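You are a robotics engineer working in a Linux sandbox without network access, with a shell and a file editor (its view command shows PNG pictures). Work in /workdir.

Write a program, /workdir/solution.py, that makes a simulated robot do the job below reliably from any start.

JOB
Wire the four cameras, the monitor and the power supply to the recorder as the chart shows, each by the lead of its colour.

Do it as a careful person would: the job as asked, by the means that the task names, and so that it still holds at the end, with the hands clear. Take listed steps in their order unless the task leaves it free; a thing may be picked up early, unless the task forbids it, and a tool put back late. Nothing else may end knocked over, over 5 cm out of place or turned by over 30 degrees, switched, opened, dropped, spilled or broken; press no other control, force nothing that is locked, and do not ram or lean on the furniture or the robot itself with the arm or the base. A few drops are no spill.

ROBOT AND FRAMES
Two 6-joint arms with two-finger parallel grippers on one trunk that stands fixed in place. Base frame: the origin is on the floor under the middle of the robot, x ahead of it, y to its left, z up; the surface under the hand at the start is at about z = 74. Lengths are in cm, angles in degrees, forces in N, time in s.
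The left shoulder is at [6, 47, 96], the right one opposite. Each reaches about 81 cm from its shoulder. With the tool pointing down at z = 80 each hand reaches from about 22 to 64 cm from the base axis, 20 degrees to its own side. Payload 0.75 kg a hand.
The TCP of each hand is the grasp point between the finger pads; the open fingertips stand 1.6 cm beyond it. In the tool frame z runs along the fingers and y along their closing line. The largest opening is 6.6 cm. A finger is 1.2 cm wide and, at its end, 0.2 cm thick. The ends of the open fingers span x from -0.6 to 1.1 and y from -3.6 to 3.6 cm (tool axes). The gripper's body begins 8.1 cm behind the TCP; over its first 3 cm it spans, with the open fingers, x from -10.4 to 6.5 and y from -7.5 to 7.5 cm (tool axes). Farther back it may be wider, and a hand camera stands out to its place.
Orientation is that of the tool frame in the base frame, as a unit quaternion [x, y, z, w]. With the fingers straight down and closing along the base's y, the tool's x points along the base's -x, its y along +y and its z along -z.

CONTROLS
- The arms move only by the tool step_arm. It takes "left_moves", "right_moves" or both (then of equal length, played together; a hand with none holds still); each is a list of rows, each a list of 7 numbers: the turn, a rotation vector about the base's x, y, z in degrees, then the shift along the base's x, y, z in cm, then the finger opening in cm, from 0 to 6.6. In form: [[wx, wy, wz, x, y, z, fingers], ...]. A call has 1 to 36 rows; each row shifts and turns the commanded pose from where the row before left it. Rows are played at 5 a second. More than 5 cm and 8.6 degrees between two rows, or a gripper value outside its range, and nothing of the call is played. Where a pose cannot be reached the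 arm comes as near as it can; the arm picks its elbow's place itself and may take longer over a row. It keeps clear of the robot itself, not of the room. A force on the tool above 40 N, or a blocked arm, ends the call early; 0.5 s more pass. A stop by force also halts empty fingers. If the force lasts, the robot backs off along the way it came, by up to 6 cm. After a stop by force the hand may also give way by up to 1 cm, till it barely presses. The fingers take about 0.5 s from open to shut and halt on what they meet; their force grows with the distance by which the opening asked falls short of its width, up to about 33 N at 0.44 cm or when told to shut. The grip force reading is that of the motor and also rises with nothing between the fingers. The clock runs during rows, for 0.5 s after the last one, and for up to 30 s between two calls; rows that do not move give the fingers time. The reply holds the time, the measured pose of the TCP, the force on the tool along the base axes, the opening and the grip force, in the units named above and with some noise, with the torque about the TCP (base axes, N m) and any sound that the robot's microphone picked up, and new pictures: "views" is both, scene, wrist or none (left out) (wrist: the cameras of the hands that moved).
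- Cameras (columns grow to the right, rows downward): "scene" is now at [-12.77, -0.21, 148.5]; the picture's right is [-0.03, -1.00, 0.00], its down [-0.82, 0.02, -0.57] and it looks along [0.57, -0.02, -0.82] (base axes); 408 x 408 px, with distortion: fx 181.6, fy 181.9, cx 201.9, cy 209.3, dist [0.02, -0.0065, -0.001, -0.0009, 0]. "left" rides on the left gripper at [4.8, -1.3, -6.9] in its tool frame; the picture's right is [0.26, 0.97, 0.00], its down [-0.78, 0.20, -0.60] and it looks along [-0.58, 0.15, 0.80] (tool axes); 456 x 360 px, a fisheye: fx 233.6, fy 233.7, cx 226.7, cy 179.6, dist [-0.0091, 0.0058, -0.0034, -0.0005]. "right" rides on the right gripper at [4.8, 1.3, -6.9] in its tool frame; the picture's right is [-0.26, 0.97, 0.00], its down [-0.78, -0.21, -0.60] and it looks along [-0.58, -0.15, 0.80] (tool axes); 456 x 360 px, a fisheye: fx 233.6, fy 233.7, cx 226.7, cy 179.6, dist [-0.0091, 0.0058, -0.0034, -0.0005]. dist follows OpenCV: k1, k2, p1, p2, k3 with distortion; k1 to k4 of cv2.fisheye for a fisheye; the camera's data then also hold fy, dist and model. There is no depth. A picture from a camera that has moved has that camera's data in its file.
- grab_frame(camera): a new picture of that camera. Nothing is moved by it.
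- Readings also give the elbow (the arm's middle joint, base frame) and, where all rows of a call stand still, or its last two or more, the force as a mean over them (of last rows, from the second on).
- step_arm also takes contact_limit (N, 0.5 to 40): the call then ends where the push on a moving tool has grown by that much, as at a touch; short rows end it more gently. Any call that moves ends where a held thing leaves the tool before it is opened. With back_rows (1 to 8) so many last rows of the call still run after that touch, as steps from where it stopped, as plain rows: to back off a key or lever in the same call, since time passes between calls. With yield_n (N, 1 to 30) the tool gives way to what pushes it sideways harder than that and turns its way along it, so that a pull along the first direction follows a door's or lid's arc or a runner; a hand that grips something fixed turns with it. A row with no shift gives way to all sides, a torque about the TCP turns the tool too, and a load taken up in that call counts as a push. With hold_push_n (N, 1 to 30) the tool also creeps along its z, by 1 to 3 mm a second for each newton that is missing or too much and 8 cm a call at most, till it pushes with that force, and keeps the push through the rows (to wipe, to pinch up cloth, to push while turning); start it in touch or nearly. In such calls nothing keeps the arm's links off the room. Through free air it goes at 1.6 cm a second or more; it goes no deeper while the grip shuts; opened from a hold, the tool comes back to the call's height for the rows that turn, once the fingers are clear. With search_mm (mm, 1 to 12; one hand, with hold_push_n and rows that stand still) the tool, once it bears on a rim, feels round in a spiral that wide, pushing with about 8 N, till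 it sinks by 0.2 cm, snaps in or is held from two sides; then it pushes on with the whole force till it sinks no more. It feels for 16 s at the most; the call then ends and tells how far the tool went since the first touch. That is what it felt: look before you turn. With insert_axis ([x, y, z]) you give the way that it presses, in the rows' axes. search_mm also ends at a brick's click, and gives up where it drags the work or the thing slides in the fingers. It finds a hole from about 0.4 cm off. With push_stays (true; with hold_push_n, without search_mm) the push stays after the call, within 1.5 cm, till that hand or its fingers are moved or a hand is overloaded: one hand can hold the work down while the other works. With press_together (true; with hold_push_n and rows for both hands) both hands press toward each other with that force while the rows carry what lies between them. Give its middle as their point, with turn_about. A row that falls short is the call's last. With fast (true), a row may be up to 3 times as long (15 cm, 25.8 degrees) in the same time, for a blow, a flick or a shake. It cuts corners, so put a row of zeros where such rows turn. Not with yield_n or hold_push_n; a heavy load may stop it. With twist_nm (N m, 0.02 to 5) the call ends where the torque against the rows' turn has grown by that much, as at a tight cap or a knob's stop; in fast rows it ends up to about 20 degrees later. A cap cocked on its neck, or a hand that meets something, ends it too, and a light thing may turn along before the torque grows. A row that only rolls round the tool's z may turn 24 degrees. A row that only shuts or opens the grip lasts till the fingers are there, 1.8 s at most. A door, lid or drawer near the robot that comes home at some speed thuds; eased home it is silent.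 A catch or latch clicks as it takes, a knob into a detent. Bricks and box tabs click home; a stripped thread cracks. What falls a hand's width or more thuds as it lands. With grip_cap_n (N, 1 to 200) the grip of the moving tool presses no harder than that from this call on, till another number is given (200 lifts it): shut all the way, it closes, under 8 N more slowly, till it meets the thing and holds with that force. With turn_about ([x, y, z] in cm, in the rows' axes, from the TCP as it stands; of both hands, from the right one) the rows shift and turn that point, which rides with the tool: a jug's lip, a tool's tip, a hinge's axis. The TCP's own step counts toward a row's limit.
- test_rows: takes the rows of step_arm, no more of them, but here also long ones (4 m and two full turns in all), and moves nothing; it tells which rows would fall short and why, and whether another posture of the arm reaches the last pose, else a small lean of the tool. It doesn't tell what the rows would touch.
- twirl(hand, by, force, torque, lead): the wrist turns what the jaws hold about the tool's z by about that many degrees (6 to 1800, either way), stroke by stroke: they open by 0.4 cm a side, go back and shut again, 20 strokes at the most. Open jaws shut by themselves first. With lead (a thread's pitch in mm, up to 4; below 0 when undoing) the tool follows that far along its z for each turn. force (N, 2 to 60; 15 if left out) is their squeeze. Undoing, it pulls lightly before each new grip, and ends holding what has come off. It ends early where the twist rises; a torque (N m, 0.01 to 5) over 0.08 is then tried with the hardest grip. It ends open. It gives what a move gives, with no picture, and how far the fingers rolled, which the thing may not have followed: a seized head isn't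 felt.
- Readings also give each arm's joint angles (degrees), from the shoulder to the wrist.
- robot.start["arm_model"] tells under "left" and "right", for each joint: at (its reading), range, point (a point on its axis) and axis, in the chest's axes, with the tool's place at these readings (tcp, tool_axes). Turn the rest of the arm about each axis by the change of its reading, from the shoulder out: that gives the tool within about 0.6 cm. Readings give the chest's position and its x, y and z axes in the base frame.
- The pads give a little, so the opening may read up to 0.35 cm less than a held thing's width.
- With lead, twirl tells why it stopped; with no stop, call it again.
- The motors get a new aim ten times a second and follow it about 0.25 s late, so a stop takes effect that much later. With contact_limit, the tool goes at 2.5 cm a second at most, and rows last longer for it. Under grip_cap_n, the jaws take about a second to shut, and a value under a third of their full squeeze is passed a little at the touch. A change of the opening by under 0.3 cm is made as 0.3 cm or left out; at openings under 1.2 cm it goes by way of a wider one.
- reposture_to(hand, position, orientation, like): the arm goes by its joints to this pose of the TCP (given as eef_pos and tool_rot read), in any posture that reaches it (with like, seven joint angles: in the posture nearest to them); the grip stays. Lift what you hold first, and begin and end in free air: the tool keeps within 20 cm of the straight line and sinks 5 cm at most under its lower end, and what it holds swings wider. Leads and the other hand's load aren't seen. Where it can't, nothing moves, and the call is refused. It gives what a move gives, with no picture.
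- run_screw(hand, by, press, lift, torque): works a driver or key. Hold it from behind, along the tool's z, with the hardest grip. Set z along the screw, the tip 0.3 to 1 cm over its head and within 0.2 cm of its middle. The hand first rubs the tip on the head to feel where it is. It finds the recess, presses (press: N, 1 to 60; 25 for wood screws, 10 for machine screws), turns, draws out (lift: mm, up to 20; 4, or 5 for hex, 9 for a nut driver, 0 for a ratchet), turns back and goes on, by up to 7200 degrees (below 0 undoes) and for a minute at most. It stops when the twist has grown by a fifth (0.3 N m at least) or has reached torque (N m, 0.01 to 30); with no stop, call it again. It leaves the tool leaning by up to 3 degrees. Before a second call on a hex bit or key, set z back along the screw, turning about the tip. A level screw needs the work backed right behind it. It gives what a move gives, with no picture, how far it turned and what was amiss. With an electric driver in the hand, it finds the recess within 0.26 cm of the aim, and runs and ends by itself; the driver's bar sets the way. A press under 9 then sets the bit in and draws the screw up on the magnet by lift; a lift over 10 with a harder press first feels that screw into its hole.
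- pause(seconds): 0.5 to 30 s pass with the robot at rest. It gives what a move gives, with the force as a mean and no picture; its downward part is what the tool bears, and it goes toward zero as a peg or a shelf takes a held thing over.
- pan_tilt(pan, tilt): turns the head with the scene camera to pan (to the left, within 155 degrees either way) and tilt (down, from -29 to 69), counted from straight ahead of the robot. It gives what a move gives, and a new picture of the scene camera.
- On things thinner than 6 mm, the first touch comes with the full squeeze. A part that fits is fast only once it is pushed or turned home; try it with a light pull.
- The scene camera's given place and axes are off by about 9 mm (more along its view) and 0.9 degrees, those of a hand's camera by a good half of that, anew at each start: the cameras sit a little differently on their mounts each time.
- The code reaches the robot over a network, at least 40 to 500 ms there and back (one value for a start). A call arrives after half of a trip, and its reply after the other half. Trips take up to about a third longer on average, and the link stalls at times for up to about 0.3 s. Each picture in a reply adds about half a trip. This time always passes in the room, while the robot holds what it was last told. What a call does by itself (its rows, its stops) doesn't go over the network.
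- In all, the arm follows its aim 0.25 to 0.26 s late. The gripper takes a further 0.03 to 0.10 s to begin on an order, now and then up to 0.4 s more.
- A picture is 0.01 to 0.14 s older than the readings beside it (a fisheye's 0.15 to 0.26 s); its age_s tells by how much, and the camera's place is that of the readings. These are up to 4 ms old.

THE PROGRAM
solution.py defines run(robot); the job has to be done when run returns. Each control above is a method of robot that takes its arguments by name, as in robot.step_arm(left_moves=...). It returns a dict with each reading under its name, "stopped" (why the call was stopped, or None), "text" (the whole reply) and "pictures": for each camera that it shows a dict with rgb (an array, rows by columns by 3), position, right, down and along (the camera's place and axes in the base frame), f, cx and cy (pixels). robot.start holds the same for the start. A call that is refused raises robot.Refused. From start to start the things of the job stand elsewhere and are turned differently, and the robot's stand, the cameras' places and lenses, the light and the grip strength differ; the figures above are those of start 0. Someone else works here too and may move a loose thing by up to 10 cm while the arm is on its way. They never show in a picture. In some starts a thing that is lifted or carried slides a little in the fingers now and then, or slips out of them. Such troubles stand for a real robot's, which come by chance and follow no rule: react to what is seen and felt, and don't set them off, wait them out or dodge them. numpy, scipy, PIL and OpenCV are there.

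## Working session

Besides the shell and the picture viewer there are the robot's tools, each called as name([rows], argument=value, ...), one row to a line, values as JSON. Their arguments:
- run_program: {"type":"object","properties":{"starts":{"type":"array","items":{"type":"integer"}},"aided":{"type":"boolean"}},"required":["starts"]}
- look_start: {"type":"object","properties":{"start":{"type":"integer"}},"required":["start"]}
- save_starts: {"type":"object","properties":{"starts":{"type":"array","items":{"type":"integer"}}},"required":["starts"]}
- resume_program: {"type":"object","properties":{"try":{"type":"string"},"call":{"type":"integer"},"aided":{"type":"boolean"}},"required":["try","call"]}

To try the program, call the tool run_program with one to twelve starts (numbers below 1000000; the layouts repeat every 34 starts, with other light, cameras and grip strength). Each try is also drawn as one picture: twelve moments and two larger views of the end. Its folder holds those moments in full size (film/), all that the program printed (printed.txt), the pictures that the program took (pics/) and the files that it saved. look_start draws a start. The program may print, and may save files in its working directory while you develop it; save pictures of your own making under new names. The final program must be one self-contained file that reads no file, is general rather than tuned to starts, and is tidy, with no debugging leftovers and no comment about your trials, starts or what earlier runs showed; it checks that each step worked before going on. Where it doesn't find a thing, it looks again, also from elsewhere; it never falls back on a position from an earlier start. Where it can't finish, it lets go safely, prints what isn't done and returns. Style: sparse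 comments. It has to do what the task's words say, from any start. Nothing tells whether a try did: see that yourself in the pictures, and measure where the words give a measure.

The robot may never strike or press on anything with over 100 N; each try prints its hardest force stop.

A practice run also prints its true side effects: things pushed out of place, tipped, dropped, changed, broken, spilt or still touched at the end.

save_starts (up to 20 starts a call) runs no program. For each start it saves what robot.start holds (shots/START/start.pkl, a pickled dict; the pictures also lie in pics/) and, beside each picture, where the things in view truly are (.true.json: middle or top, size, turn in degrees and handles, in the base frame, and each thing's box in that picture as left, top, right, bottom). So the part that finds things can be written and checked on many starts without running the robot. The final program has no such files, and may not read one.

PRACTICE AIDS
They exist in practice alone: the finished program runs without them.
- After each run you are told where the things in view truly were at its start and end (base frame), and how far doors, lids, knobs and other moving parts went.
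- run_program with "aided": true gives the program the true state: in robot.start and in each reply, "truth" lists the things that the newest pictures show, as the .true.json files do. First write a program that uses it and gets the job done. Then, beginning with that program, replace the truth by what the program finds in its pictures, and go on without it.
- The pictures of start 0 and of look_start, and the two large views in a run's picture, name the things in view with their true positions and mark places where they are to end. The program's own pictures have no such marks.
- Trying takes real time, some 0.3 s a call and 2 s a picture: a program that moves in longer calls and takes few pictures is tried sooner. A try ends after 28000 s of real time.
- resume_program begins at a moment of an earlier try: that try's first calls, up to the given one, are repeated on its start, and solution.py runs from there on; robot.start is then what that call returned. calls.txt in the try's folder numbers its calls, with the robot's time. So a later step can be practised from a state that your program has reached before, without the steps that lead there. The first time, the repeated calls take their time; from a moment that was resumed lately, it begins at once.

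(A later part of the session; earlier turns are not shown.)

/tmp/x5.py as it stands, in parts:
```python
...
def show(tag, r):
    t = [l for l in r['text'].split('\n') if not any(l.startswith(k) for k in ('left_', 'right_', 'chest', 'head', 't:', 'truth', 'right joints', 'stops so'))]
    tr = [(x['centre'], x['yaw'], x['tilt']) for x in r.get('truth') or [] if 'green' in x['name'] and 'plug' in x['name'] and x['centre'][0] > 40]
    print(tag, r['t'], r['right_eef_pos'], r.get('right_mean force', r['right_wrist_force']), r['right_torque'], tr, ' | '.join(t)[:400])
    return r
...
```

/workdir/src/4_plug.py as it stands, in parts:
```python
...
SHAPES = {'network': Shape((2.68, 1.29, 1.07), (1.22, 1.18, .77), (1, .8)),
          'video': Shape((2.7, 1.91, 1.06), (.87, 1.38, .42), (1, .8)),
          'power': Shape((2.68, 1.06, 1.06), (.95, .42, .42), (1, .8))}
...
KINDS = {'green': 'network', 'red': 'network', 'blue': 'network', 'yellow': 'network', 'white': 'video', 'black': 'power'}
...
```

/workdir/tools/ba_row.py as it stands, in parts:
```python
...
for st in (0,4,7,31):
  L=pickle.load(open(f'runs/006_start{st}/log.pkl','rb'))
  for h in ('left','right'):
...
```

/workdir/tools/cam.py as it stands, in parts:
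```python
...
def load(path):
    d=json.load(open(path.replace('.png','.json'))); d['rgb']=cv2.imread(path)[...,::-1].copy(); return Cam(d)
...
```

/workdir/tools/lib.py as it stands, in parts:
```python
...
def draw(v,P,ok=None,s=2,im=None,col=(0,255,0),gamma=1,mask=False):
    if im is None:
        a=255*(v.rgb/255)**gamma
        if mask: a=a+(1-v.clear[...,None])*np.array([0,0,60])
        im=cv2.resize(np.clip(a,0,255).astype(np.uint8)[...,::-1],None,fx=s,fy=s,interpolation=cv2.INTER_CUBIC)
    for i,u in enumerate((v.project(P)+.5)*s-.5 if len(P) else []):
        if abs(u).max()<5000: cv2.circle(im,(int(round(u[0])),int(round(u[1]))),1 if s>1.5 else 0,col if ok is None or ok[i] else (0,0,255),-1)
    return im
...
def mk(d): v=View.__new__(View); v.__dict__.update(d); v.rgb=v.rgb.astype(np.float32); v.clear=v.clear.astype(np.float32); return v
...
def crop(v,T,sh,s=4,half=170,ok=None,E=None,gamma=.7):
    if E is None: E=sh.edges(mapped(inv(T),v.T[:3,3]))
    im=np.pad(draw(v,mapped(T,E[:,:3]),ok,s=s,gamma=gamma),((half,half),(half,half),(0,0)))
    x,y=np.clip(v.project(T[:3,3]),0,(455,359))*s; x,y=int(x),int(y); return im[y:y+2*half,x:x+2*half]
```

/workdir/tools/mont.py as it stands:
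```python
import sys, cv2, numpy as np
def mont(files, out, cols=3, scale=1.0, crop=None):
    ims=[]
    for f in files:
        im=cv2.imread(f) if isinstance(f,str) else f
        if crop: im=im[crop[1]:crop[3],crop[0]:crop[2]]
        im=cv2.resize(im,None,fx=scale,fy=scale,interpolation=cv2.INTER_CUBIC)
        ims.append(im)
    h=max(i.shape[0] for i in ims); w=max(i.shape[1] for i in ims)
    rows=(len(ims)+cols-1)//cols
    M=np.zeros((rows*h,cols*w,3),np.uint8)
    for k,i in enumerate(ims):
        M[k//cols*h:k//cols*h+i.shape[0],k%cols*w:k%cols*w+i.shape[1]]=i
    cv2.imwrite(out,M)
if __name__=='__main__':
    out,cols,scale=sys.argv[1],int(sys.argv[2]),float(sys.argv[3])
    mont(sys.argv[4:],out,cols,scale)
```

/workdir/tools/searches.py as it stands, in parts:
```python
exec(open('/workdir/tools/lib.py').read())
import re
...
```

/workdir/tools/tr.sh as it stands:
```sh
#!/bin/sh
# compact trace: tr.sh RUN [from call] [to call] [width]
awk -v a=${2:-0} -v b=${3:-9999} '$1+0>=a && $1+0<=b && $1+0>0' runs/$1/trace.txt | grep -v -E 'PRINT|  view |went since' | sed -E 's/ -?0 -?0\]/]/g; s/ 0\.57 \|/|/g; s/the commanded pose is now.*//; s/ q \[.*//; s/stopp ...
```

```bash
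cd /workdir && cat > tools/show.py <<'E'
# show.py RUN "view numbers" [scale: whole pictures]
exec(open('/workdir/tools/lib.py').read())
ims=[]; full=len(sys.argv)>3
for run,idx in zip(sys.argv[1].split(','),sys.argv[2].split(';')):
  L=pickle.load(open('runs/'+run+'/log.pkl','rb'))
  for i in eval(idx):
    e=L[i]; v=mk(e['view'])
    if e['fits'] and not full:
        c,g,sd,T,sc=max(e['fits'],key=lambda f:f[4]); im=crop(v,T,SHAPES[KINDS[c]],3,150,gamma=.55)[::-1,::-1].copy()
    else: im=draw(v,[],s=float(sys.argv[3]) if full else .66,gamma=.8)[::-1,::-1].copy()
    cv2.putText(im,f'{run[9:]} v{i} n{e["n"]}',(3,14),0,.5,(0,255,255)); ims.append(im)
mont(ims,'v/a.png',max(1,int(1500//ims[0].shape[1])))
E
python3 tools/show.py 019_start4 '9,10,12,14,15,16,21,23,24,25'; for s in 6 13 24; do echo == $s; tools/tr.sh 019_start$s | grep -E 'depth|press|!!|fit_for| \. |take|shift' | cut -c1-130| sed 's/take (.*>.*) ->/take/'; done
```

```text
== 6
 26 46 take [-2.19 -26.49 0.73 | -78 -2 -1] width 1.30 tool [-2.
 28 51 fit_for (CAM D ) -> True tip [-0.29 -0.04 -0.35] rel [ 0. 30. -1.]
 32 66 depth 0.31 tip [ 0.08 -0.02]
 33 68 press (14) -> x 0.38 F [-4.9 -1. 3.5]
 33 68 depth 0.38 tip [ 0.09 -0.03]
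 34 70 press (20) -> x 0.50 F [-5.8 0.5 8.2]
 34 70 depth 0.50 tip [0.11 0.01]
 35 72 . heard: snap 4 (right hand): F passed its limit at 40 N (the readings are from after the
 35 72 press (26) -> x 1.16 F [ 8.8 4.2 -2.5]
 48 98 take [-13.22 13.89 0.39 | 94 -2 -1] width 1.30 tool [-13.35
 50 104 fit_for (CH 3 ) -> True tip [-0.3 -0.02 -0.18] rel [-1. 37. 1.]
 54 126 depth 0.30 tip [ 0.13 -0.12]
 55 127 . 3 (right hand): F passed its limit at 40 N (the readings are from after the
 55 127 press (14) -> x 0.40 F [2.3 9.2 1.2]
 55 127 depth 0.40 tip [ 0.15 -0.14]
 56 130 press (20) -> x 0.40 F [0.5 4.5 1. ]
 56 130 depth 0.40 tip [ 0.15 -0.13]
 57 132 press (26) -> x 0.44 F [-4.5 -0.8 5.6]
 57 132 depth 0.44 tip [ 0.16 -0.13]
 58 133 . 3 (right hand): F passed its limit at 40 N (the readings are from after the
 58 133 press (31) -> x 0.42 F [-0.2 4. 1.9]
 58 133 depth 0.42 tip [ 0.15 -0.12]
 59 135 press (36) -> x 0.96 F [2.3 7.5 3.6]
 59 135 depth 0.96 tip [0.18 0.24]
 60 137 . 4 (right hand): F passed its limit at 40 N (the readings are from after the
 60 137 press (42) -> x 1.00 F [2.1 5. 0.4]
 61 138 . 4 (right hand): F passed its limit at 42 N (the readings are from after the
 62 140 . 4 (right hand): F passed its limit at 48 N (the readings are from after the
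 63 141 . 5 (right hand): F passed its limit at 44 N (the readings are from after the
 64 141 fit_for (CH 3 ) -> False tip [-0.28 0.12 0.39] rel [ 1. 65. -0.]
 64 141 !! plug_in (held 1.30 CH 3) the blue plug sits badly in the fingers
 75 175 take [-1.82 -1.92 3.80 | 4 -2 -1] width 1.30 tool [-1.85 -1.8
 76 176 . 3 (right hand): F passed its limit at 52 N (the readings are from after the
 77 176 fit_for (CH 3 ) -> True tip [-0.06 -0.05 -0.24] rel [ 0. 31. 1.]
 81 200 depth 0.15 tip [-0.08 0.26]
 82 202 . 4 (right hand): F passed its limit at 40 N (the readings are from after the
 82 202 press (14) -> x 0.20 F [ 5.8 11.2 2.2]
 82 202 depth 0.20 tip [0.02 0.3 ]
 83 204 press (20) -> x 0.20 F [-3.5 -1. 1. ]
 83 204 depth 0.20 tip [0.02 0.3 ]
 84 206 press (26) -> x 0.25 F [0.5 7.5 2.7]
 84 206 depth 0.25 tip [0.03 0.26]
 85 208 . 3 (right hand): F passed its limit at 40 N (the readings are from after the
 85 208 press (31) -> x 0.30 F [ 4.5 10.1 0.3]
 85 208 depth 0.30 tip [0.07 0.22]
 86 209 . 4 (right hand): F passed its limit at 40 N (the readings are from after the
 86 209 press (36) -> x 0.29 F [4.1 9.9 1.6]
 86 209 depth 0.29 tip [0.1 0.24]
 87 210 . 4 (right hand): F passed its limit at 40 N (the readings are from after the
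 87 210 press (42) -> x 1.71 F [ 9.6 10.7 1.6]
 88 212 !! plug_in (held 1.30 CH 3) the blue plug slipped out
100 229 take [-1.78 -1.66 3.52 | -4 1 1] width 1.27 tool [-1.71 -1.6
102 231 fit_for (CH 3 ) -> True tip [ 0.13 0.01 -0.4 ] rel [-1. 22. 0.]
106 253 depth 0.42 tip [ 0.06 -0.03]
107 254 . 4 (right hand): F passed its limit at 40 N (the readings are from after the
107 254 press (14) -> x 0.45 F [6.3 9.6 1.2]
107 254 depth 0.45 tip [ 0.1 -0.04]
108 256 . 4 (right hand): F passed its limit at 40 N (the readings are from after the
108 256 press (20) -> x 0.45 F [5. 8.1 0.7]
108 256 depth 0.45 tip [ 0.12 -0.02]
109 258 press (26) -> x 0.47 F [-2.3 -3.1 3.1]
109 258 depth 0.47 tip [ 0.12 -0.01]
110 259 . 3 (right hand): F passed its limit at 42 N (the readings are from after the
110 259 press (31) -> x 0.50 F [ 4.9 10.3 1.2]
110 259 depth 0.50 tip [ 0.13 -0.01]
111 261 . 3 (right hand): F passed its limit at 43 N (the readings are from after the
111 261 press (36) -> x 0.51 F [5.1 9.9 1.7]
111 261 depth 0.51 tip [ 0.14 -0. ]
112 262 . 4 (right hand): F passed its limit at 40 N (the readings are from after the
112 262 press (42) -> x 0.52 F [3.9 6. 1.7]
116 266 fit_for (CH 3 ) -> True tip [-0.03 -0.02 -0.44] rel [-1. 24. 0.]
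121 289 depth 0.39 tip [ 0.11 -0.02]
122 291 press (14) -> x 0.40 F [-3. -3.7 1.8]
122 291 depth 0.40 tip [ 0.12 -0.03]
123 293 . 4 (right hand): F passed its limit at 40 N (the readings are from after the
123 293 press (20) -> x 0.40 F [0.7 1. 1.3]
123 293 depth 0.40 tip [ 0.12 -0.03]
124 294 . 4 (right hand): F passed its limit at 40 N (the readings are from after the
124 294 press (26) -> x 0.42 F [2.8 5. 1.9]
124 294 depth 0.42 tip [ 0.14 -0.03]
125 296 . 4 (right hand): F passed its limit at 40 N (the readings are from after the
125 296 press (31) -> x 0.43 F [1.1 2.2 1.7]
125 296 depth 0.43 tip [ 0.15 -0. ]
126 297 . 4 (right hand): F passed its limit at 43 N (the readings are from after the
126 297 press (36) -> x 0.44 F [1.3 2.3 1.5]
126 297 depth 0.44 tip [ 0.15 -0.01]
127 298 . heard: snap 4 (right hand): F passed its limit at 40 N (the readings are from after the
127 298 press (42) -> x 1.82 F [ 2.1 3.1 -4.5]
148 333 take [-15.31 -18.88 0.30 | 110] width 1.30 tool [-15.54 -18.
148 333 !! shift (yellow None CAM C) the grip on the yellow lead is 1.30 cm wide
== 13
 25 39 take [-8.18 -14.51 0.46 | -89 0 3] width 1.28 tool [-8.22 
 27 44 fit_for (CAM C ) -> True tip [ 0.02 0.02 -0.33] rel [ 0. 21. 0.]
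 31 68 depth 0.00 tip [0.28 0.07]
 35 73 fit_for (CAM C ) -> True tip [ 0.01 0.03 -0.32] rel [-0. 20. 0.]
 40 97 depth 0.93 tip [ 0.07 -0.07]
 41 99 . heard: snap 
 41 99 press (14) -> x 1.20 F [-1.8 10.9 -5.1]
 53 119 take [-8.69 19.18 0.45 | 80 -1 1] width 1.28 tool [-8.64 19.
 55 123 fit_for (CH 4 ) -> True tip [ 0.22 0. -0.17] rel [-1. 36. 0.]
 59 145 depth 0.48 tip [ 0.03 -0.03]
 60 147 press (14) -> x 0.49 F [-6.1 7.3 6.2]
 60 147 depth 0.49 tip [ 0.01 -0.03]
 61 149 press (20) -> x 0.52 F [-0.7 -4.6 1.6]
 61 149 depth 0.52 tip [ 0. -0.03]
 62 151 . 5 (left hand): F passed its limit at 40 N (the readings are from after the 
 62 151 press (26) -> x 0.57 F [-4.5 8.2 3.1]
 62 151 depth 0.57 tip [ 0. -0.03]
 63 152 . 4 (left hand): F passed its limit at 40 N (the readings are from after the 
 63 152 press (31) -> x 0.63 F [-5.8 8.8 2.4]
 63 152 depth 0.63 tip [-0.02 0. ]
 64 154 press (36) -> x 0.81 F [-0.2 -3. 1.6]
 64 154 depth 0.81 tip [-0.08 0.13]
 65 155 . 3 (left hand): F passed its limit at 40 N (the readings are from after the 
 65 155 press (42) -> x 1.18 F [-1.2 3.3 3. ]
 66 157 . 4 (left hand): F passed its limit at 46 N (the readings are from after the 
 67 158 . 3 (left hand): F passed its limit at 51 N (the readings are from after the 
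 68 159 . 5 (left hand): F passed its limit at 54 N (the readings are from after the 
 69 159 fit_for (CH 4 ) -> True tip [ 0.39 0.04 -0. ] rel [ 1. 40. -0.]
 73 186 depth 0.42 tip [-0.19 0.12]
 74 188 . 3 (left hand): F passed its limit at 40 N (the readings are from after the 
 74 188 press (14) -> x 0.44 F [-3.3 6.4 3.2]
 74 188 depth 0.44 tip [-0.16 0.1 ]
 75 190 press (20) -> x 0.44 F [-7.2 8.7 5.1]
 75 190 depth 0.44 tip [-0.15 0.07]
 76 192 press (26) -> x 0.47 F [-8.6 8. 6.4]
 76 192 depth 0.47 tip [-0.19 0.04]
 77 193 . 3 (left hand): F passed its limit at 40 N (the readings are from after the 
 77 193 press (31) -> x 0.49 F [-1. -1.8 3.1]
 77 193 depth 0.49 tip [-0.18 0.06]
 78 194 . 4 (left hand): F passed its limit at 40 N (the readings are from after the 
 78 194 press (36) -> x 0.49 F [-1. 1.5 1. ]
 78 194 depth 0.49 tip [-0.17 0.08]
 79 195 . 3 (left hand): F passed its limit at 42 N (the readings are from after the 
 79 195 press (42) -> x 0.71 F [-2.4 4.3 4.5]
 80 197 . 5 (left hand): F passed its limit at 40 N (the readings are from after the 
 83 200 fit_for (CH 4 ) -> True tip [0.2 0.06 0.2 ] rel [ 1. 44. 0.]
 87 221 depth 0.05 tip [0.02 0.27]
 91 226 fit_for (CH 4 ) -> False tip [0.08 0. 0.51] rel [ 0. 57. 2.]
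 91 226 !! plug_in (held 1.28 CH 4) the yellow plug sits badly in the fingers
104 253 take [-4.51 -3.00 0.60 | -19 -4 -4] width 1.29 tool [-4.58
106 256 fit_for (CH 4 ) -> True tip [-0.05 0.03 -0.36] rel [-2. 23. 1.]
111 281 depth 0.57 tip [-0.12 -0.23]
112 282 . 4 (left hand): F passed its limit at 40 N (the readings are from after the 
112 282 press (14) -> x 0.56 F [-3.8 6.6 2.6]
112 282 depth 0.56 tip [-0.06 -0.23]
113 284 . 4 (left hand): F passed its limit at 40 N (the readings are from after the 
113 284 press (20) -> x 0.56 F [-4.8 6.9 1.6]
113 284 depth 0.56 tip [-0.08 -0.21]
114 285 . 3 (left hand): F passed its limit at 40 N (the readings are from after the 
114 285 press (26) -> x 0.58 F [-4.2 6. 3.3]
114 285 depth 0.58 tip [-0.08 -0.22]
115 287 . heard: snap 
115 287 press (31) -> x 1.51 F [ 7.6 -7.7 0. ]
127 309 take [-11.12 -34.03 1.01 | -90 -2 8] width 0.00 tool [-
127 309 !! shift (black [-11.46 -34.27 0.63 | -90 2 29] supply) the grip on the black lead is 0.00 cm wide
== 24
 25 46 take [-3.22 -33.56 1.04 | -92 -3 -0] width 1.10 tool [-3
 27 51 fit_for (supply ) -> True tip [-0.41 -0.05 -0.36] rel [ 2. 12. 1.]
 31 79 depth 0.13 tip [-0.1 -0.37]
 32 80 . 4 (right hand): F passed its limit at 40 N (the readings are from after the
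 32 80 press (14) -> x 0.28 F [-0.1 -0.2 2.3]
 32 80 depth 0.28 tip [-0.08 -0.42]
 33 82 . 3 (right hand): F passed its limit at 40 N (the readings are from after the
 33 82 press (20) -> x 0.50 F [ 4.1 -0.6 -0.2]
 33 82 depth 0.50 tip [-0.06 -0.42]
 34 83 . 3 (right hand): F passed its limit at 40 N (the readings are from after the
 34 83 press (26) -> x 0.87 F [ 2.4 0.5 -1.1]
 34 83 depth 0.87 tip [-0.05 -0.28]
 35 84 . heard: snap 3 (right hand): F passed its limit at 41 N (the readings are from after the
 35 84 press (31) -> x 1.62 F [ 6.6 1.3 -6.4]
 46 104 take [-4.30 1.20 0.66 | 55 -5 -2] width 1.09 tool [-4.24 1.2
 48 107 fit_for (48 V ) -> True tip [0.05 0.04 0.2 ] rel [ 0. 43. 1.]
 53 136 depth 0.07 tip [ 0.14 -0.25]
 57 141 fit_for (48 V ) -> True tip [0.04 0.05 0.17] rel [ 1. 43. 1.]
 62 167 depth 0.10 tip [ 0.36 -0.19]
 63 168 . 4 (right hand): F passed its limit at 40 N (the readings are from after the
 63 168 press (14) -> x 0.09 F [ 1.4 3.2 -0.5]
 63 168 depth 0.09 tip [ 0.58 -0.22]
 67 173 !! plug_in (held 1.09 48 V) the black plug does not show clearly in the fingers
 67 173 !! lay (held 1.09 [-4.24 1.30 0.59 | 55 -2 0] 48 V) the right hand cannot reach
 78 197 take [-5.40 -6.85 1.15 | 29 -8 -14] width 1.09 tool [-5.
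 80 201 !! plug_in (held 1.09 48 V) the black plug does not show clearly in the fingers
 95 228 take [-9.66 -7.95 0.30 | -140] width 0.30 tool [-10.31 -7.61 
 99 235 shift (48 V) -> None
```

View /workdir/v/a.png

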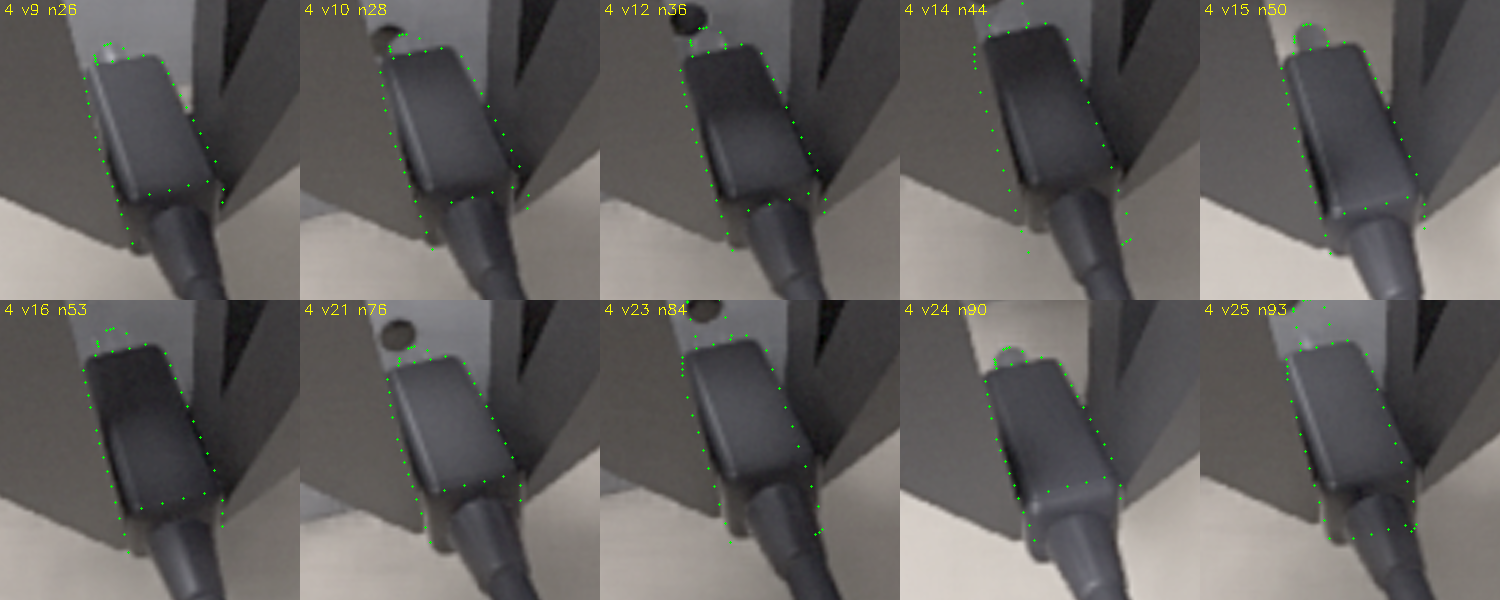

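```bash
cd /workdir && cat /tmp/x5.py | head -50; sed -n 100,112p runs/019_start6/calls.txt | cut -c1-150; sed -n 70,76p runs/019_start13/calls.txt | cut -c1-150
```

```text
K = np.array([2.8, 2.8, 3.2, .7, .8, .7])
def show(tag, r):
    t = [l for l in r['text'].split('\n') if not any(l.startswith(k) for k in ('left_', 'right_', 'chest', 'head', 't:', 'truth', 'right joints', 'stops so'))]
    tr = [(x['centre'], x['yaw'], x['tilt']) for x in r.get('truth') or [] if 'green' in x['name'] and 'plug' in x['name'] and x['centre'][0] > 40]
    print(tag, r['t'], r['right_eef_pos'], r.get('right_mean force', r['right_wrist_force']), r['right_torque'], tr, ' | '.join(t)[:400])
    return r
def wr(r): return np.r_[r.get('right_mean force', r['right_wrist_force']), r['right_torque']]

FR = np.array([.25, 2, 1.2, .12, .28, .08])
def pulse(ch, r, P, adv, n):
    q = np.delete(r['right_joint angles'], 2); T, J = ch.forward(q, True)
    w = np.array([P, 0, 0, 0, -P * .011, 0])
    tau = J[:3].T @ w[:3] * 180 / np.pi / 100 + J[3:].T @ w[3:]
    v = np.linalg.solve(J, [1, 0, 0, 0, 0, 0])
    dq = (tau + FR * np.clip(v * 2, -1, 1)) / K + adv * v
    g = gap(T, ch.forward(q + dq)); print('   cmd', g, dq, v)
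    b = gap(ch.forward(q + dq), ch.forward(q + adv * v))
    return [[*map(float, g[3:] / n), *map(float, g[:3] / n), 0]] * n + [[0.] * 7] * 2 + [[*map(float, b[3:] / n), *map(float, b[:3] / n), 0]] * n
def run(robot):
    Z = [0.] * 7; ch = Chain(S0, 'right'); W0 = wr(robot.start); print(W0)
    r = show('search', robot.step_arm(right_moves=[Z] * 3, hold_push_n=3, search_mm=4, insert_axis=[1, 0, 0], views='wrist'))
    for P in (12, 16, 20, 25, 30, 35):
        r = show('pulse %d' % P, robot.step_arm(right_moves=pulse(ch, r, P, .3, 2) + [Z] * 2, views='wrist'))
        if 'snap' in r['text']: break
    r = show('open', robot.step_arm(right_moves=[[0.] * 6 + [2.4]] * 3, views='wrist'))
100 228.6 s step_arm
101 230.9 s step_arm
102 231.1 s grab_frame
103 233.1 s step_arm
104 233.3 s grab_frame
105 235.4 s step_arm
106 253.0 s step_arm
107 254.3 s step_arm
108 255.8 s step_arm
109 258.1 s step_arm
110 259.4 s step_arm
111 260.6 s step_arm
112 262.0 s step_arm
70 163.8 s step_arm
71 163.9 s grab_frame
72 168.4 s step_arm
73 186.4 s step_arm
74 187.5 s step_arm
75 189.7 s step_arm
76 191.9 s step_arm
```

```bash
cd /workdir && ls -la src tools && wc -l src/*.py && cat build.sh
```

```text
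src:
total 88
drwxr-xr-x  2 agent agent  4096 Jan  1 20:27 .
drwxr-xr-x 10 agent agent  4096 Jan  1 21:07 ..
-rw-r--r--  1 agent agent  9435 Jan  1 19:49 1_geo.py
-rw-r--r--  1 agent agent  3618 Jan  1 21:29 2_model.py
-rw-r--r--  1 agent agent  6200 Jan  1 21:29 3_kin.py
-rw-r--r--  1 agent agent 10694 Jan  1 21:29 4_plug.py
-rw-r--r--  1 agent agent  9061 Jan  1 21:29 5_arm.py
-rw-r--r--  1 agent agent  8354 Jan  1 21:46 6_plan.py
-rw-r--r--  1 agent agent 17538 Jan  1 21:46 7_job.py

tools:
total 48984
drwxr-xr-x  2 agent agent     4096 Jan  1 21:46 .
drwxr-xr-x 10 agent agent     4096 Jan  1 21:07 ..
-rw-r--r--  1 agent agent     1092 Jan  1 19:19 ba_e.py
-rw-r--r--  1 agent agent     2939 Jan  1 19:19 ba_fingers.py
-rw-r--r--  1 agent agent     1560 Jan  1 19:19 ba_joints.py
-rw-r--r--  1 agent agent     2900 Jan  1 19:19 ba_row.py
-rw-r--r--  1 agent agent     1997 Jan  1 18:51 base.py
-rw-r--r--  1 agent agent     2159 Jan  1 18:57 cam.py
-rw-r--r--  1 agent agent     4693 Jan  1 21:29 dbg.py
-rw-r--r--  1 agent agent    38055 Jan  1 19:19 dq.pkl
-rw-r--r--  1 agent agent     5834 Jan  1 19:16 fit.py
-rw-r--r--  1 agent agent    28319 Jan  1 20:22 layouts.pkl
-rw-r--r--  1 agent agent     2503 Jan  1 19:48 lib.py
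-rw-r--r--  1 agent agent      723 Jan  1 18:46 mont.py
-rw-r--r--  1 agent agent     6778 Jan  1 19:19 mounts.pkl
-rw-r--r--  1 agent agent      718 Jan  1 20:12 plot.py
-rw-r--r--  1 agent agent    29073 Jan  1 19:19 poses2.pkl
-rw-r--r--  1 agent agent      992 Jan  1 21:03 searches.py
-rw-r--r--  1 agent agent      673 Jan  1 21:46 show.py
-rw-r--r--  1 agent agent 49970939 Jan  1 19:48 startviews.pkl
-rwxr-xr-x  1 agent agent      425 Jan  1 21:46 tr.sh
-rw-r--r--  1 agent agent     1428 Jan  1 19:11 truecam.py
  227 src/1_geo.py
   68 src/2_model.py
  130 src/3_kin.py
  208 src/4_plug.py
  198 src/5_arm.py
  154 src/6_plan.py
  369 src/7_job.py
 1354 total
#!/bin/sh
cd /workdir; if [ "$1" = final ]; then cat src/[1-9]*.py > solution.py; else cat src/[1-9]*.py tools/dbg.py $1 > solution.py; fi; python3 -m py_compile solution.py
```

```bash
cd /workdir && cat src/1_geo.py src/2_model.py
```

```text
"""Wires the cameras, the monitor and the supply to the recorder.

Lengths are in cm and angles in degrees. Poses are 4x4 matrices in the bench frame: its origin lies on
the table under the middle of the recorder's face, x points into the devices, y to the left, z up.
"""
import itertools

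import cv2
import numpy as np
from numpy.linalg import inv, norm
from scipy.spatial.transform import Rotation

RNG = np.random.default_rng(0)
GREY = (1 / 3, 1 / 3, 1 / 3)


# ---------------------------------------------------------------- geometry

def turn(w):
    return cv2.Rodrigues(np.radians(np.array(w, float)))[0]


def pose(p=(0, 0, 0), R=np.eye(3)):
    T = np.eye(4)
    T[:3, :3], T[:3, 3] = R, p
    return T


def facing(p=(0, 0, 0), yaw=0., rise=0., roll=0.):
    """Pose whose x axis points along yaw and rises by rise."""
    return pose(p, turn((0, 0, yaw)) @ turn((0, -rise, 0)) @ turn((roll, 0, 0)))


def angles(T):
    yaw, dip, roll = Rotation.from_matrix(T[:3, :3]).as_euler('ZYX', degrees=True)
    return np.array([yaw, -dip, roll])


def nudged(T, x):
    return pose(T[:3, 3] + x[:3], turn(x[3:]) @ T[:3, :3])


def shifted(T, d):
    return pose(T[:3, 3] + d, T[:3, :3])


def gap(A, B):
    """The nudge that takes A to B."""
    w = Rotation.from_matrix(B[:3, :3] @ A[:3, :3].T).as_rotvec(degrees=True)
    return np.r_[B[:3, 3] - A[:3, 3], w]


def mapped(T, P):
    return np.asarray(P, float) @ T[:3, :3].T + T[:3, 3]


def ramp(v, low, high):
    return np.clip((v - low) / (high - low), 0, 1)


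def wrap(a, period=360):
    return (a + period / 2) % period - period / 2


def slopes(f, x, h=1e-3):
    f0 = f(x)
    return np.stack([(f(x + d) - f0) / h for d in np.eye(len(x)) * h], -1)


def sample(img, uv):
    flat = uv.reshape(-1, 2).astype(np.float32)
    grid = np.r_[flat, np.zeros((1024 - len(flat) % 1024, 2), np.float32)].reshape(-1, 1024, 2)
    out = cv2.remap(img, grid, None, cv2.INTER_LINEAR, borderMode=cv2.BORDER_CONSTANT)
    return out.reshape((-1,) + img.shape[2:])[:len(flat)].reshape(uv.shape[:-1] + img.shape[2:])


class View:
    """A picture with its lens, its pose T and a mask of the pixels that show the scene."""

    def __init__(self, pic):
        self.rgb = pic['rgb'].astype(np.float32)
        u, _, vt = np.linalg.svd(np.array([pic['right'], pic['down'], pic['along']], float).T)
        self.stated = self.T = pose(pic['position'], u @ vt)
        self.f, self.c = np.array([pic['f'], pic['fy']]), np.array([pic['cx'], pic['cy']])
        self.k, self.fisheye = np.array(pic['dist'], float), pic['model'] == 'fisheye'
        h, w = self.rgb.shape[:2]
        y, x = np.mgrid[:h, :w]
        inside = (x > 1) & (y > 1) & (x < w - 2) & (y < h - 2)
        if self.fisheye:
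            inside &= np.hypot(x - self.c[0], y - self.c[1]) < 1.02 * self.f[0]
        self.clear = inside.astype(np.float32)

    def pixels(self, Q):
        k = self.k
        if self.fisheye:
            r = np.hypot(Q[..., 0], Q[..., 1]) + 1e-12
            a = np.minimum(np.arctan2(r, Q[..., 2]), 1.6)
            a2 = a * a
            m = Q[..., :2] * (a * (1 + a2 * (k[0] + a2 * (k[1] + a2 * (k[2] + a2 * k[3])))) / r)[..., None]
        else:
            x, y = (np.clip(Q[..., i] / np.maximum(Q[..., 2], 1e-6), -2, 2) for i in (0, 1))
            r2 = x * x + y * y
            g = 1 + r2 * (k[0] + r2 * (k[1] + r2 * k[4]))
            m = np.stack([x * g + 2 * k[2] * x * y + k[3] * (r2 + 2 * x * x),
                          y * g + k[2] * (r2 + 2 * y * y) + 2 * k[3] * x * y], -1)
        return m * self.f + self.c

    def project(self, P):
        return self.pixels(mapped(inv(self.T), P))

    def blank(self, P, margin=2):
        """Masks the outline of the points P (camera frame)."""
        hull = cv2.convexHull(np.round(self.pixels(P) * 8).astype(np.int32))
        cv2.fillConvexPoly(self.clear, hull, 0, shift=3)
        if margin:
            cv2.polylines(self.clear, [hull], True, 0, 2 * margin, shift=3)


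# ---------------------------------------------------------------- fitting edge models to pictures
# An edge model has a row per sample: point, tangent, normal, and the mix of colours that rises along the normal.

def edge(a, b, normal, count, trim=.08, mix=GREY):
    a, b = np.array(a, float), np.array(b, float)
    s = np.linspace(trim, 1 - trim, count)
    return np.c_[a + s[:, None] * (b - a), np.tile(np.r_[(b - a) / norm(b - a), normal, mix], (count, 1))]


def outline(y, z, w, h, sign, across, up, mix=GREY):
    """Edges of a rectangle in the plane x = 0; sign is 1 where it is darker than its ground."""
    rows = []
    for s in (-1, 1):
        rows.append(edge((0, y - w / 2, z + s * h / 2), (0, y + w / 2, z + s * h / 2), (0, 0, s * sign), across, .12, mix))
        rows.append(edge((0, y + s * w / 2, z - h / 2), (0, y + s * w / 2, z + h / 2), (0, s * sign, 0), up, .25, mix))
    return np.vstack(rows)


def carried(T, E):
    R = T[:3, :3].T
    return np.c_[mapped(T, E[:, :3]), E[:, 3:6] @ R, E[:, 6:9] @ R, E[:, 9:]]


def traces(view, E):
    """Pixels, tangents and normals in the picture of edges given in the camera frame."""
    uv = view.pixels(E[:, :3])
    t = view.pixels(E[:, :3] + .01 * E[:, 3:6]) - uv
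    t /= norm(t, axis=1, keepdims=True) + 1e-12
    n = t[:, ::-1] * [1, -1]
    side = ((view.pixels(E[:, :3] + .01 * E[:, 6:9]) - uv) * n).sum(1)
    return uv, t, n * np.where(side < 0, -1, 1)[:, None]


def gradients(view, blur):
    """Picture gradients along columns and rows, per colour, with their size saturated."""
    soft = cv2.GaussianBlur(np.log(view.rgb + 14), (0, 0), blur)
    G = np.dstack([cv2.Sobel(soft, -1, 1, 0), cv2.Sobel(soft, -1, 0, 1)]) * blur / 8
    return G * view.clear[..., None] / np.sqrt((G ** 2).sum(2, keepdims=True) / 3 + .05 ** 2)


def search(view, P, weights, features, to_camera, cov, count, power):
    """Random search for the nudge, within cov, that lays the points P on the features that their weights ask for."""
    best = np.zeros((1, len(cov)))
    keep = sample(view.clear, view.pixels(mapped(to_camera(best[0]), P))) > .5
    if keep.sum() < 12:
        return best[0]
    P, weights = P[keep], weights[keep].astype(np.float32)
    root, info = np.linalg.cholesky(cov), inv(cov)
    place = lambda x: view.pixels(mapped(to_camera(x), P))
    spread = np.median(norm(slopes(place, best[0]) @ root, axis=(1, 2)))
    while True:
        F, J = features(float(np.clip(spread / 4, 1, 4))), slopes(place, best[0])
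        steps = RNG.normal(size=(count, len(cov))) @ root.T * spread / np.median(norm(J @ root, axis=(1, 2)))
        X = np.r_[best, best[RNG.integers(len(best), size=count)] + steps]
        U = place(best[0]) + np.tensordot(X - best[0], J, (1, 2))
        match = sum(np.einsum('ijk,jk->ij', sample(F[..., k:k + 3].copy(), U), weights[:, k:k + 3]) for k in (0, 3))
        score = (np.clip(match, 0, 1) ** power).sum(1) - .5 * ((X @ info) * X).sum(1)
        best = X[np.argsort(-score)[:20]]
        if spread < 1.2:
            return best[0]
        spread /= 2


def peaks(strength, offsets, reach):
    """For each profile the offset of its best peak, near ones preferred, and whether it has one."""
    mid = strength[:, 1:-1]
    top = (mid >= strength[:, 2:]) & (mid > strength[:, :-2]) & (mid > 1)
    score = np.where(top, np.minimum(mid, 5) * np.exp(-.5 * (offsets[1:-1] / reach) ** 2), 0)
    i, j = np.arange(len(mid)), score.argmax(1) + 1
    a, b, c = strength[i, j - 1], strength[i, j], strength[i, j + 1]
    return offsets[j] + .25 * (a - c) / np.minimum(a - 2 * b + c, -1e-6), score.max(1) > 0


def profiles(img, uv, t, n, offsets):
    U = uv[:, None, None] + offsets[None, :, None, None] * n[:, None, None] + np.array([-1, 0, 1])[:, None] * t[:, None, None]
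    return sample(img, U).mean(2)


def brightness_steps(view, E, uv, t, n, reach):
    s = np.arange(-reach - 1.5, reach + 1.51, .5)
    p = profiles(view.rgb, uv, t, n, s).mean(2)
    rise = p[:, 3:] + p[:, 2:-1] - p[:, 1:-2] - p[:, :-3]
    level = (p[:, 3:] + p[:, :-3]) / 2 + 12
    shift, found = peaks(rise / level.mean(1, keepdims=True) / .12, s[:-3] + .75, reach)
    return shift, found & (profiles(view.clear, uv, t, n, s).min(1) > .9)


def refine(view, model, to_camera, x, cov, steps=brightness_steps, reaches=(3, 2, 1.5, 1.5), noise=.7):
    """Robust least squares on sub-pixel edges. Gives the nudge, its covariance, and which samples agree and show."""
    info = inv(cov)
    for reach in reaches:
        E = model(x) if callable(model) else model
        uv, t, n = traces(view, carried(to_camera(x), E))
        shift, found = steps(view, E, uv, t, n, reach)
        miss = lambda z: ((view.pixels(mapped(to_camera(z), E[:, :3])) - uv) * n).sum(1) - shift
        for _ in range(3):
            e, J = miss(x), slopes(miss, x)
            w = found / (1 + (e / (.3 * reach)) ** 2) / noise ** 2
            H = J.T @ (J * w[:, None]) + info
            x = x - np.linalg.solve(H, J.T @ (w * e) + info @ x)
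    return x, inv(H), found & (abs(miss(x)) < 1), sample(view.clear, uv) > .9


def align(view, E, to_camera, cov, count=2500):
    """Finds edges whose contrast is known."""
    n = traces(view, carried(to_camera(np.zeros(6)), E))[2]
    weights = (n[:, :, None] * E[:, None, 9:]).reshape(-1, 6)
    x = search(view, E[:, :3], weights, lambda blur: gradients(view, blur), to_camera, cov, count, 3)
    return refine(view, E, to_camera, x, cov)


# ---------------------------------------------------------------- shapes of the things

PORT_Z = 3.6
HOLES = {'network': (1.33, .94), 'video': (1.54, .59), 'power': (.62, .62)}
PORTS = {'monitor': ('video', 32.5), 'CAM A': ('network', 24.), 'CAM B': ('network', 16.5), 'VIDEO': ('video', 9.4),
         'CH 1': ('network', 5.4), 'CH 2': ('network', 1.8), 'CH 3': ('network', -1.8), 'CH 4': ('network', -5.4),
         '48 V': ('power', -9.4), 'CAM C': ('network', -16.5), 'CAM D': ('network', -24.), 'supply': ('power', -32.5)}
TABLE_FRONT, TABLE_SIDE, DEVICE_TOP = -27.9, 38.8, 6.27
CHART = facing((32.3, -.8, 15.82), rise=-20)
SWATCH_MIX = ((.33, .33, .33), (-.6, 0, 1.2), (.8, .6, -.8), (-.8, .7, .7), (1.1, -.8, .3))


def bench_edges():
    rows = []
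    for kind, y in PORTS.values():
        if kind == 'power':
            a = np.arange(10) * np.pi / 5
            n = np.c_[0 * a, np.cos(a), np.sin(a)]
            rows.append(np.c_[(0, y, PORT_Z) + HOLES[kind][0] / 2 * n, np.cross((1, 0, 0), n), n, np.tile(GREY, (10, 1))])
        else:
            rows.append(outline(y, PORT_Z, *HOLES[kind], 1, 4, 3 if kind == 'network' else 2))
    rows += [outline(0, 3.515, 23.05, 5.06, -1, 24, 6), outline(32.5, 3.515, 6.41, 5.06, -1, 8, 6)]
    for y, w, count in ((0, 23, 24), (32.3, 6.6, 8), (-32.3, 6.6, 8)):
        rows.append(edge((0, y - w / 2, 0), (0, y + w / 2, 0), (0, 0, -1), count))
    for y in (24, 16.5, -16.5, -24):
        rows.append(edge((0, y - 3, DEVICE_TOP), (0, y + 3, DEVICE_TOP), (0, 0, 1), 7))
    for i, mix in enumerate(SWATCH_MIX):
        rows.append(carried(CHART, outline(0, 3.6 * i, 16.32, 2.42, 1, 6, 2, mix)))
    for s in (-1, 1):
        rows.append(edge((TABLE_FRONT, s * TABLE_SIDE, 0), (0, s * TABLE_SIDE, 0), (0, -s, 0), 16))
    rows.append(edge((TABLE_FRONT, -TABLE_SIDE, 0), (TABLE_FRONT, TABLE_SIDE, 0), (1, 0, 0), 36))
    rows.append(edge((16.7, -11, 6.2), (16.7, 11, 6.2), (1, 0, 0), 12))
    return np.vstack(rows)


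def finger_edges(width):
    a, b = (.88, -.02, 1.53), (-.09, -.02, 1.53)
    E = np.vstack([edge(b, (-1.73, .43, -3.06), (-1, -1, 0), 24, .035), edge(a, b, (0, 0, 1), 5, .2),
                   edge((.88, .2, 1.53), (1.61, 1.67, -2), (0, 1, 0), 20, .05)])
    E[:, 1] += width / 2
    return np.vstack([E, carried(np.diag([1., -1, 1, 1]), E)])


def solid(corners, count=6):
    """Points on all lines between the corners of a convex body."""
    corners = np.array(corners, float)
    s = np.linspace(0, 1, count)[:, None]
    return np.unique(np.vstack([a + s * (b - a) for a, b in itertools.combinations(corners, 2)]).round(3), axis=0)


BENCH = bench_edges()
# Convex pieces of the finger on the tool's +y side, measured from its pad.
FINGER = [solid([(.88, 0, 1.53), (-.09, 0, 1.53), (.88, .22, 1.53), (-.09, .22, 1.53),
                 (2, .55, -3.9), (-2.06, .52, -4), (2, 2.5, -3.9), (-2.06, 2.5, -4)]),
          solid([(x, y, z) for x in (-2.3, 2.1) for y in (.55, 3.7) for z in (-3.6, -6.5)])]
# The whole hand, roughly: a finger's two outer edges, the rails with the camera, and the box round the body.
WEDGE = np.vstack([np.linspace(tip, root, 24) for tip, root in
                   (((.88, .25, 1.53), (2.9, 4.25, -8.1)), ((-.09, .25, 1.53), (-3.5, 4.25, -8.1)))])
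RAILS = np.vstack([solid(list(itertools.product(*spans)), 5) for spans in
                   (((-3, 3), (-7.5, 7.5), (-8.1, -11.1)), ((3, 6.5), (-3.5, 3.5), (-7, -11.1)))])
BODY = solid(list(itertools.product((-10.4, 6.5), (-7.5, 7.5), (-8.1, -11.1))), 4)


def finger_points(opening):
    P = WEDGE + (0, opening / 2, 0)
    return np.vstack([P, P * (1, -1, 1)])
```

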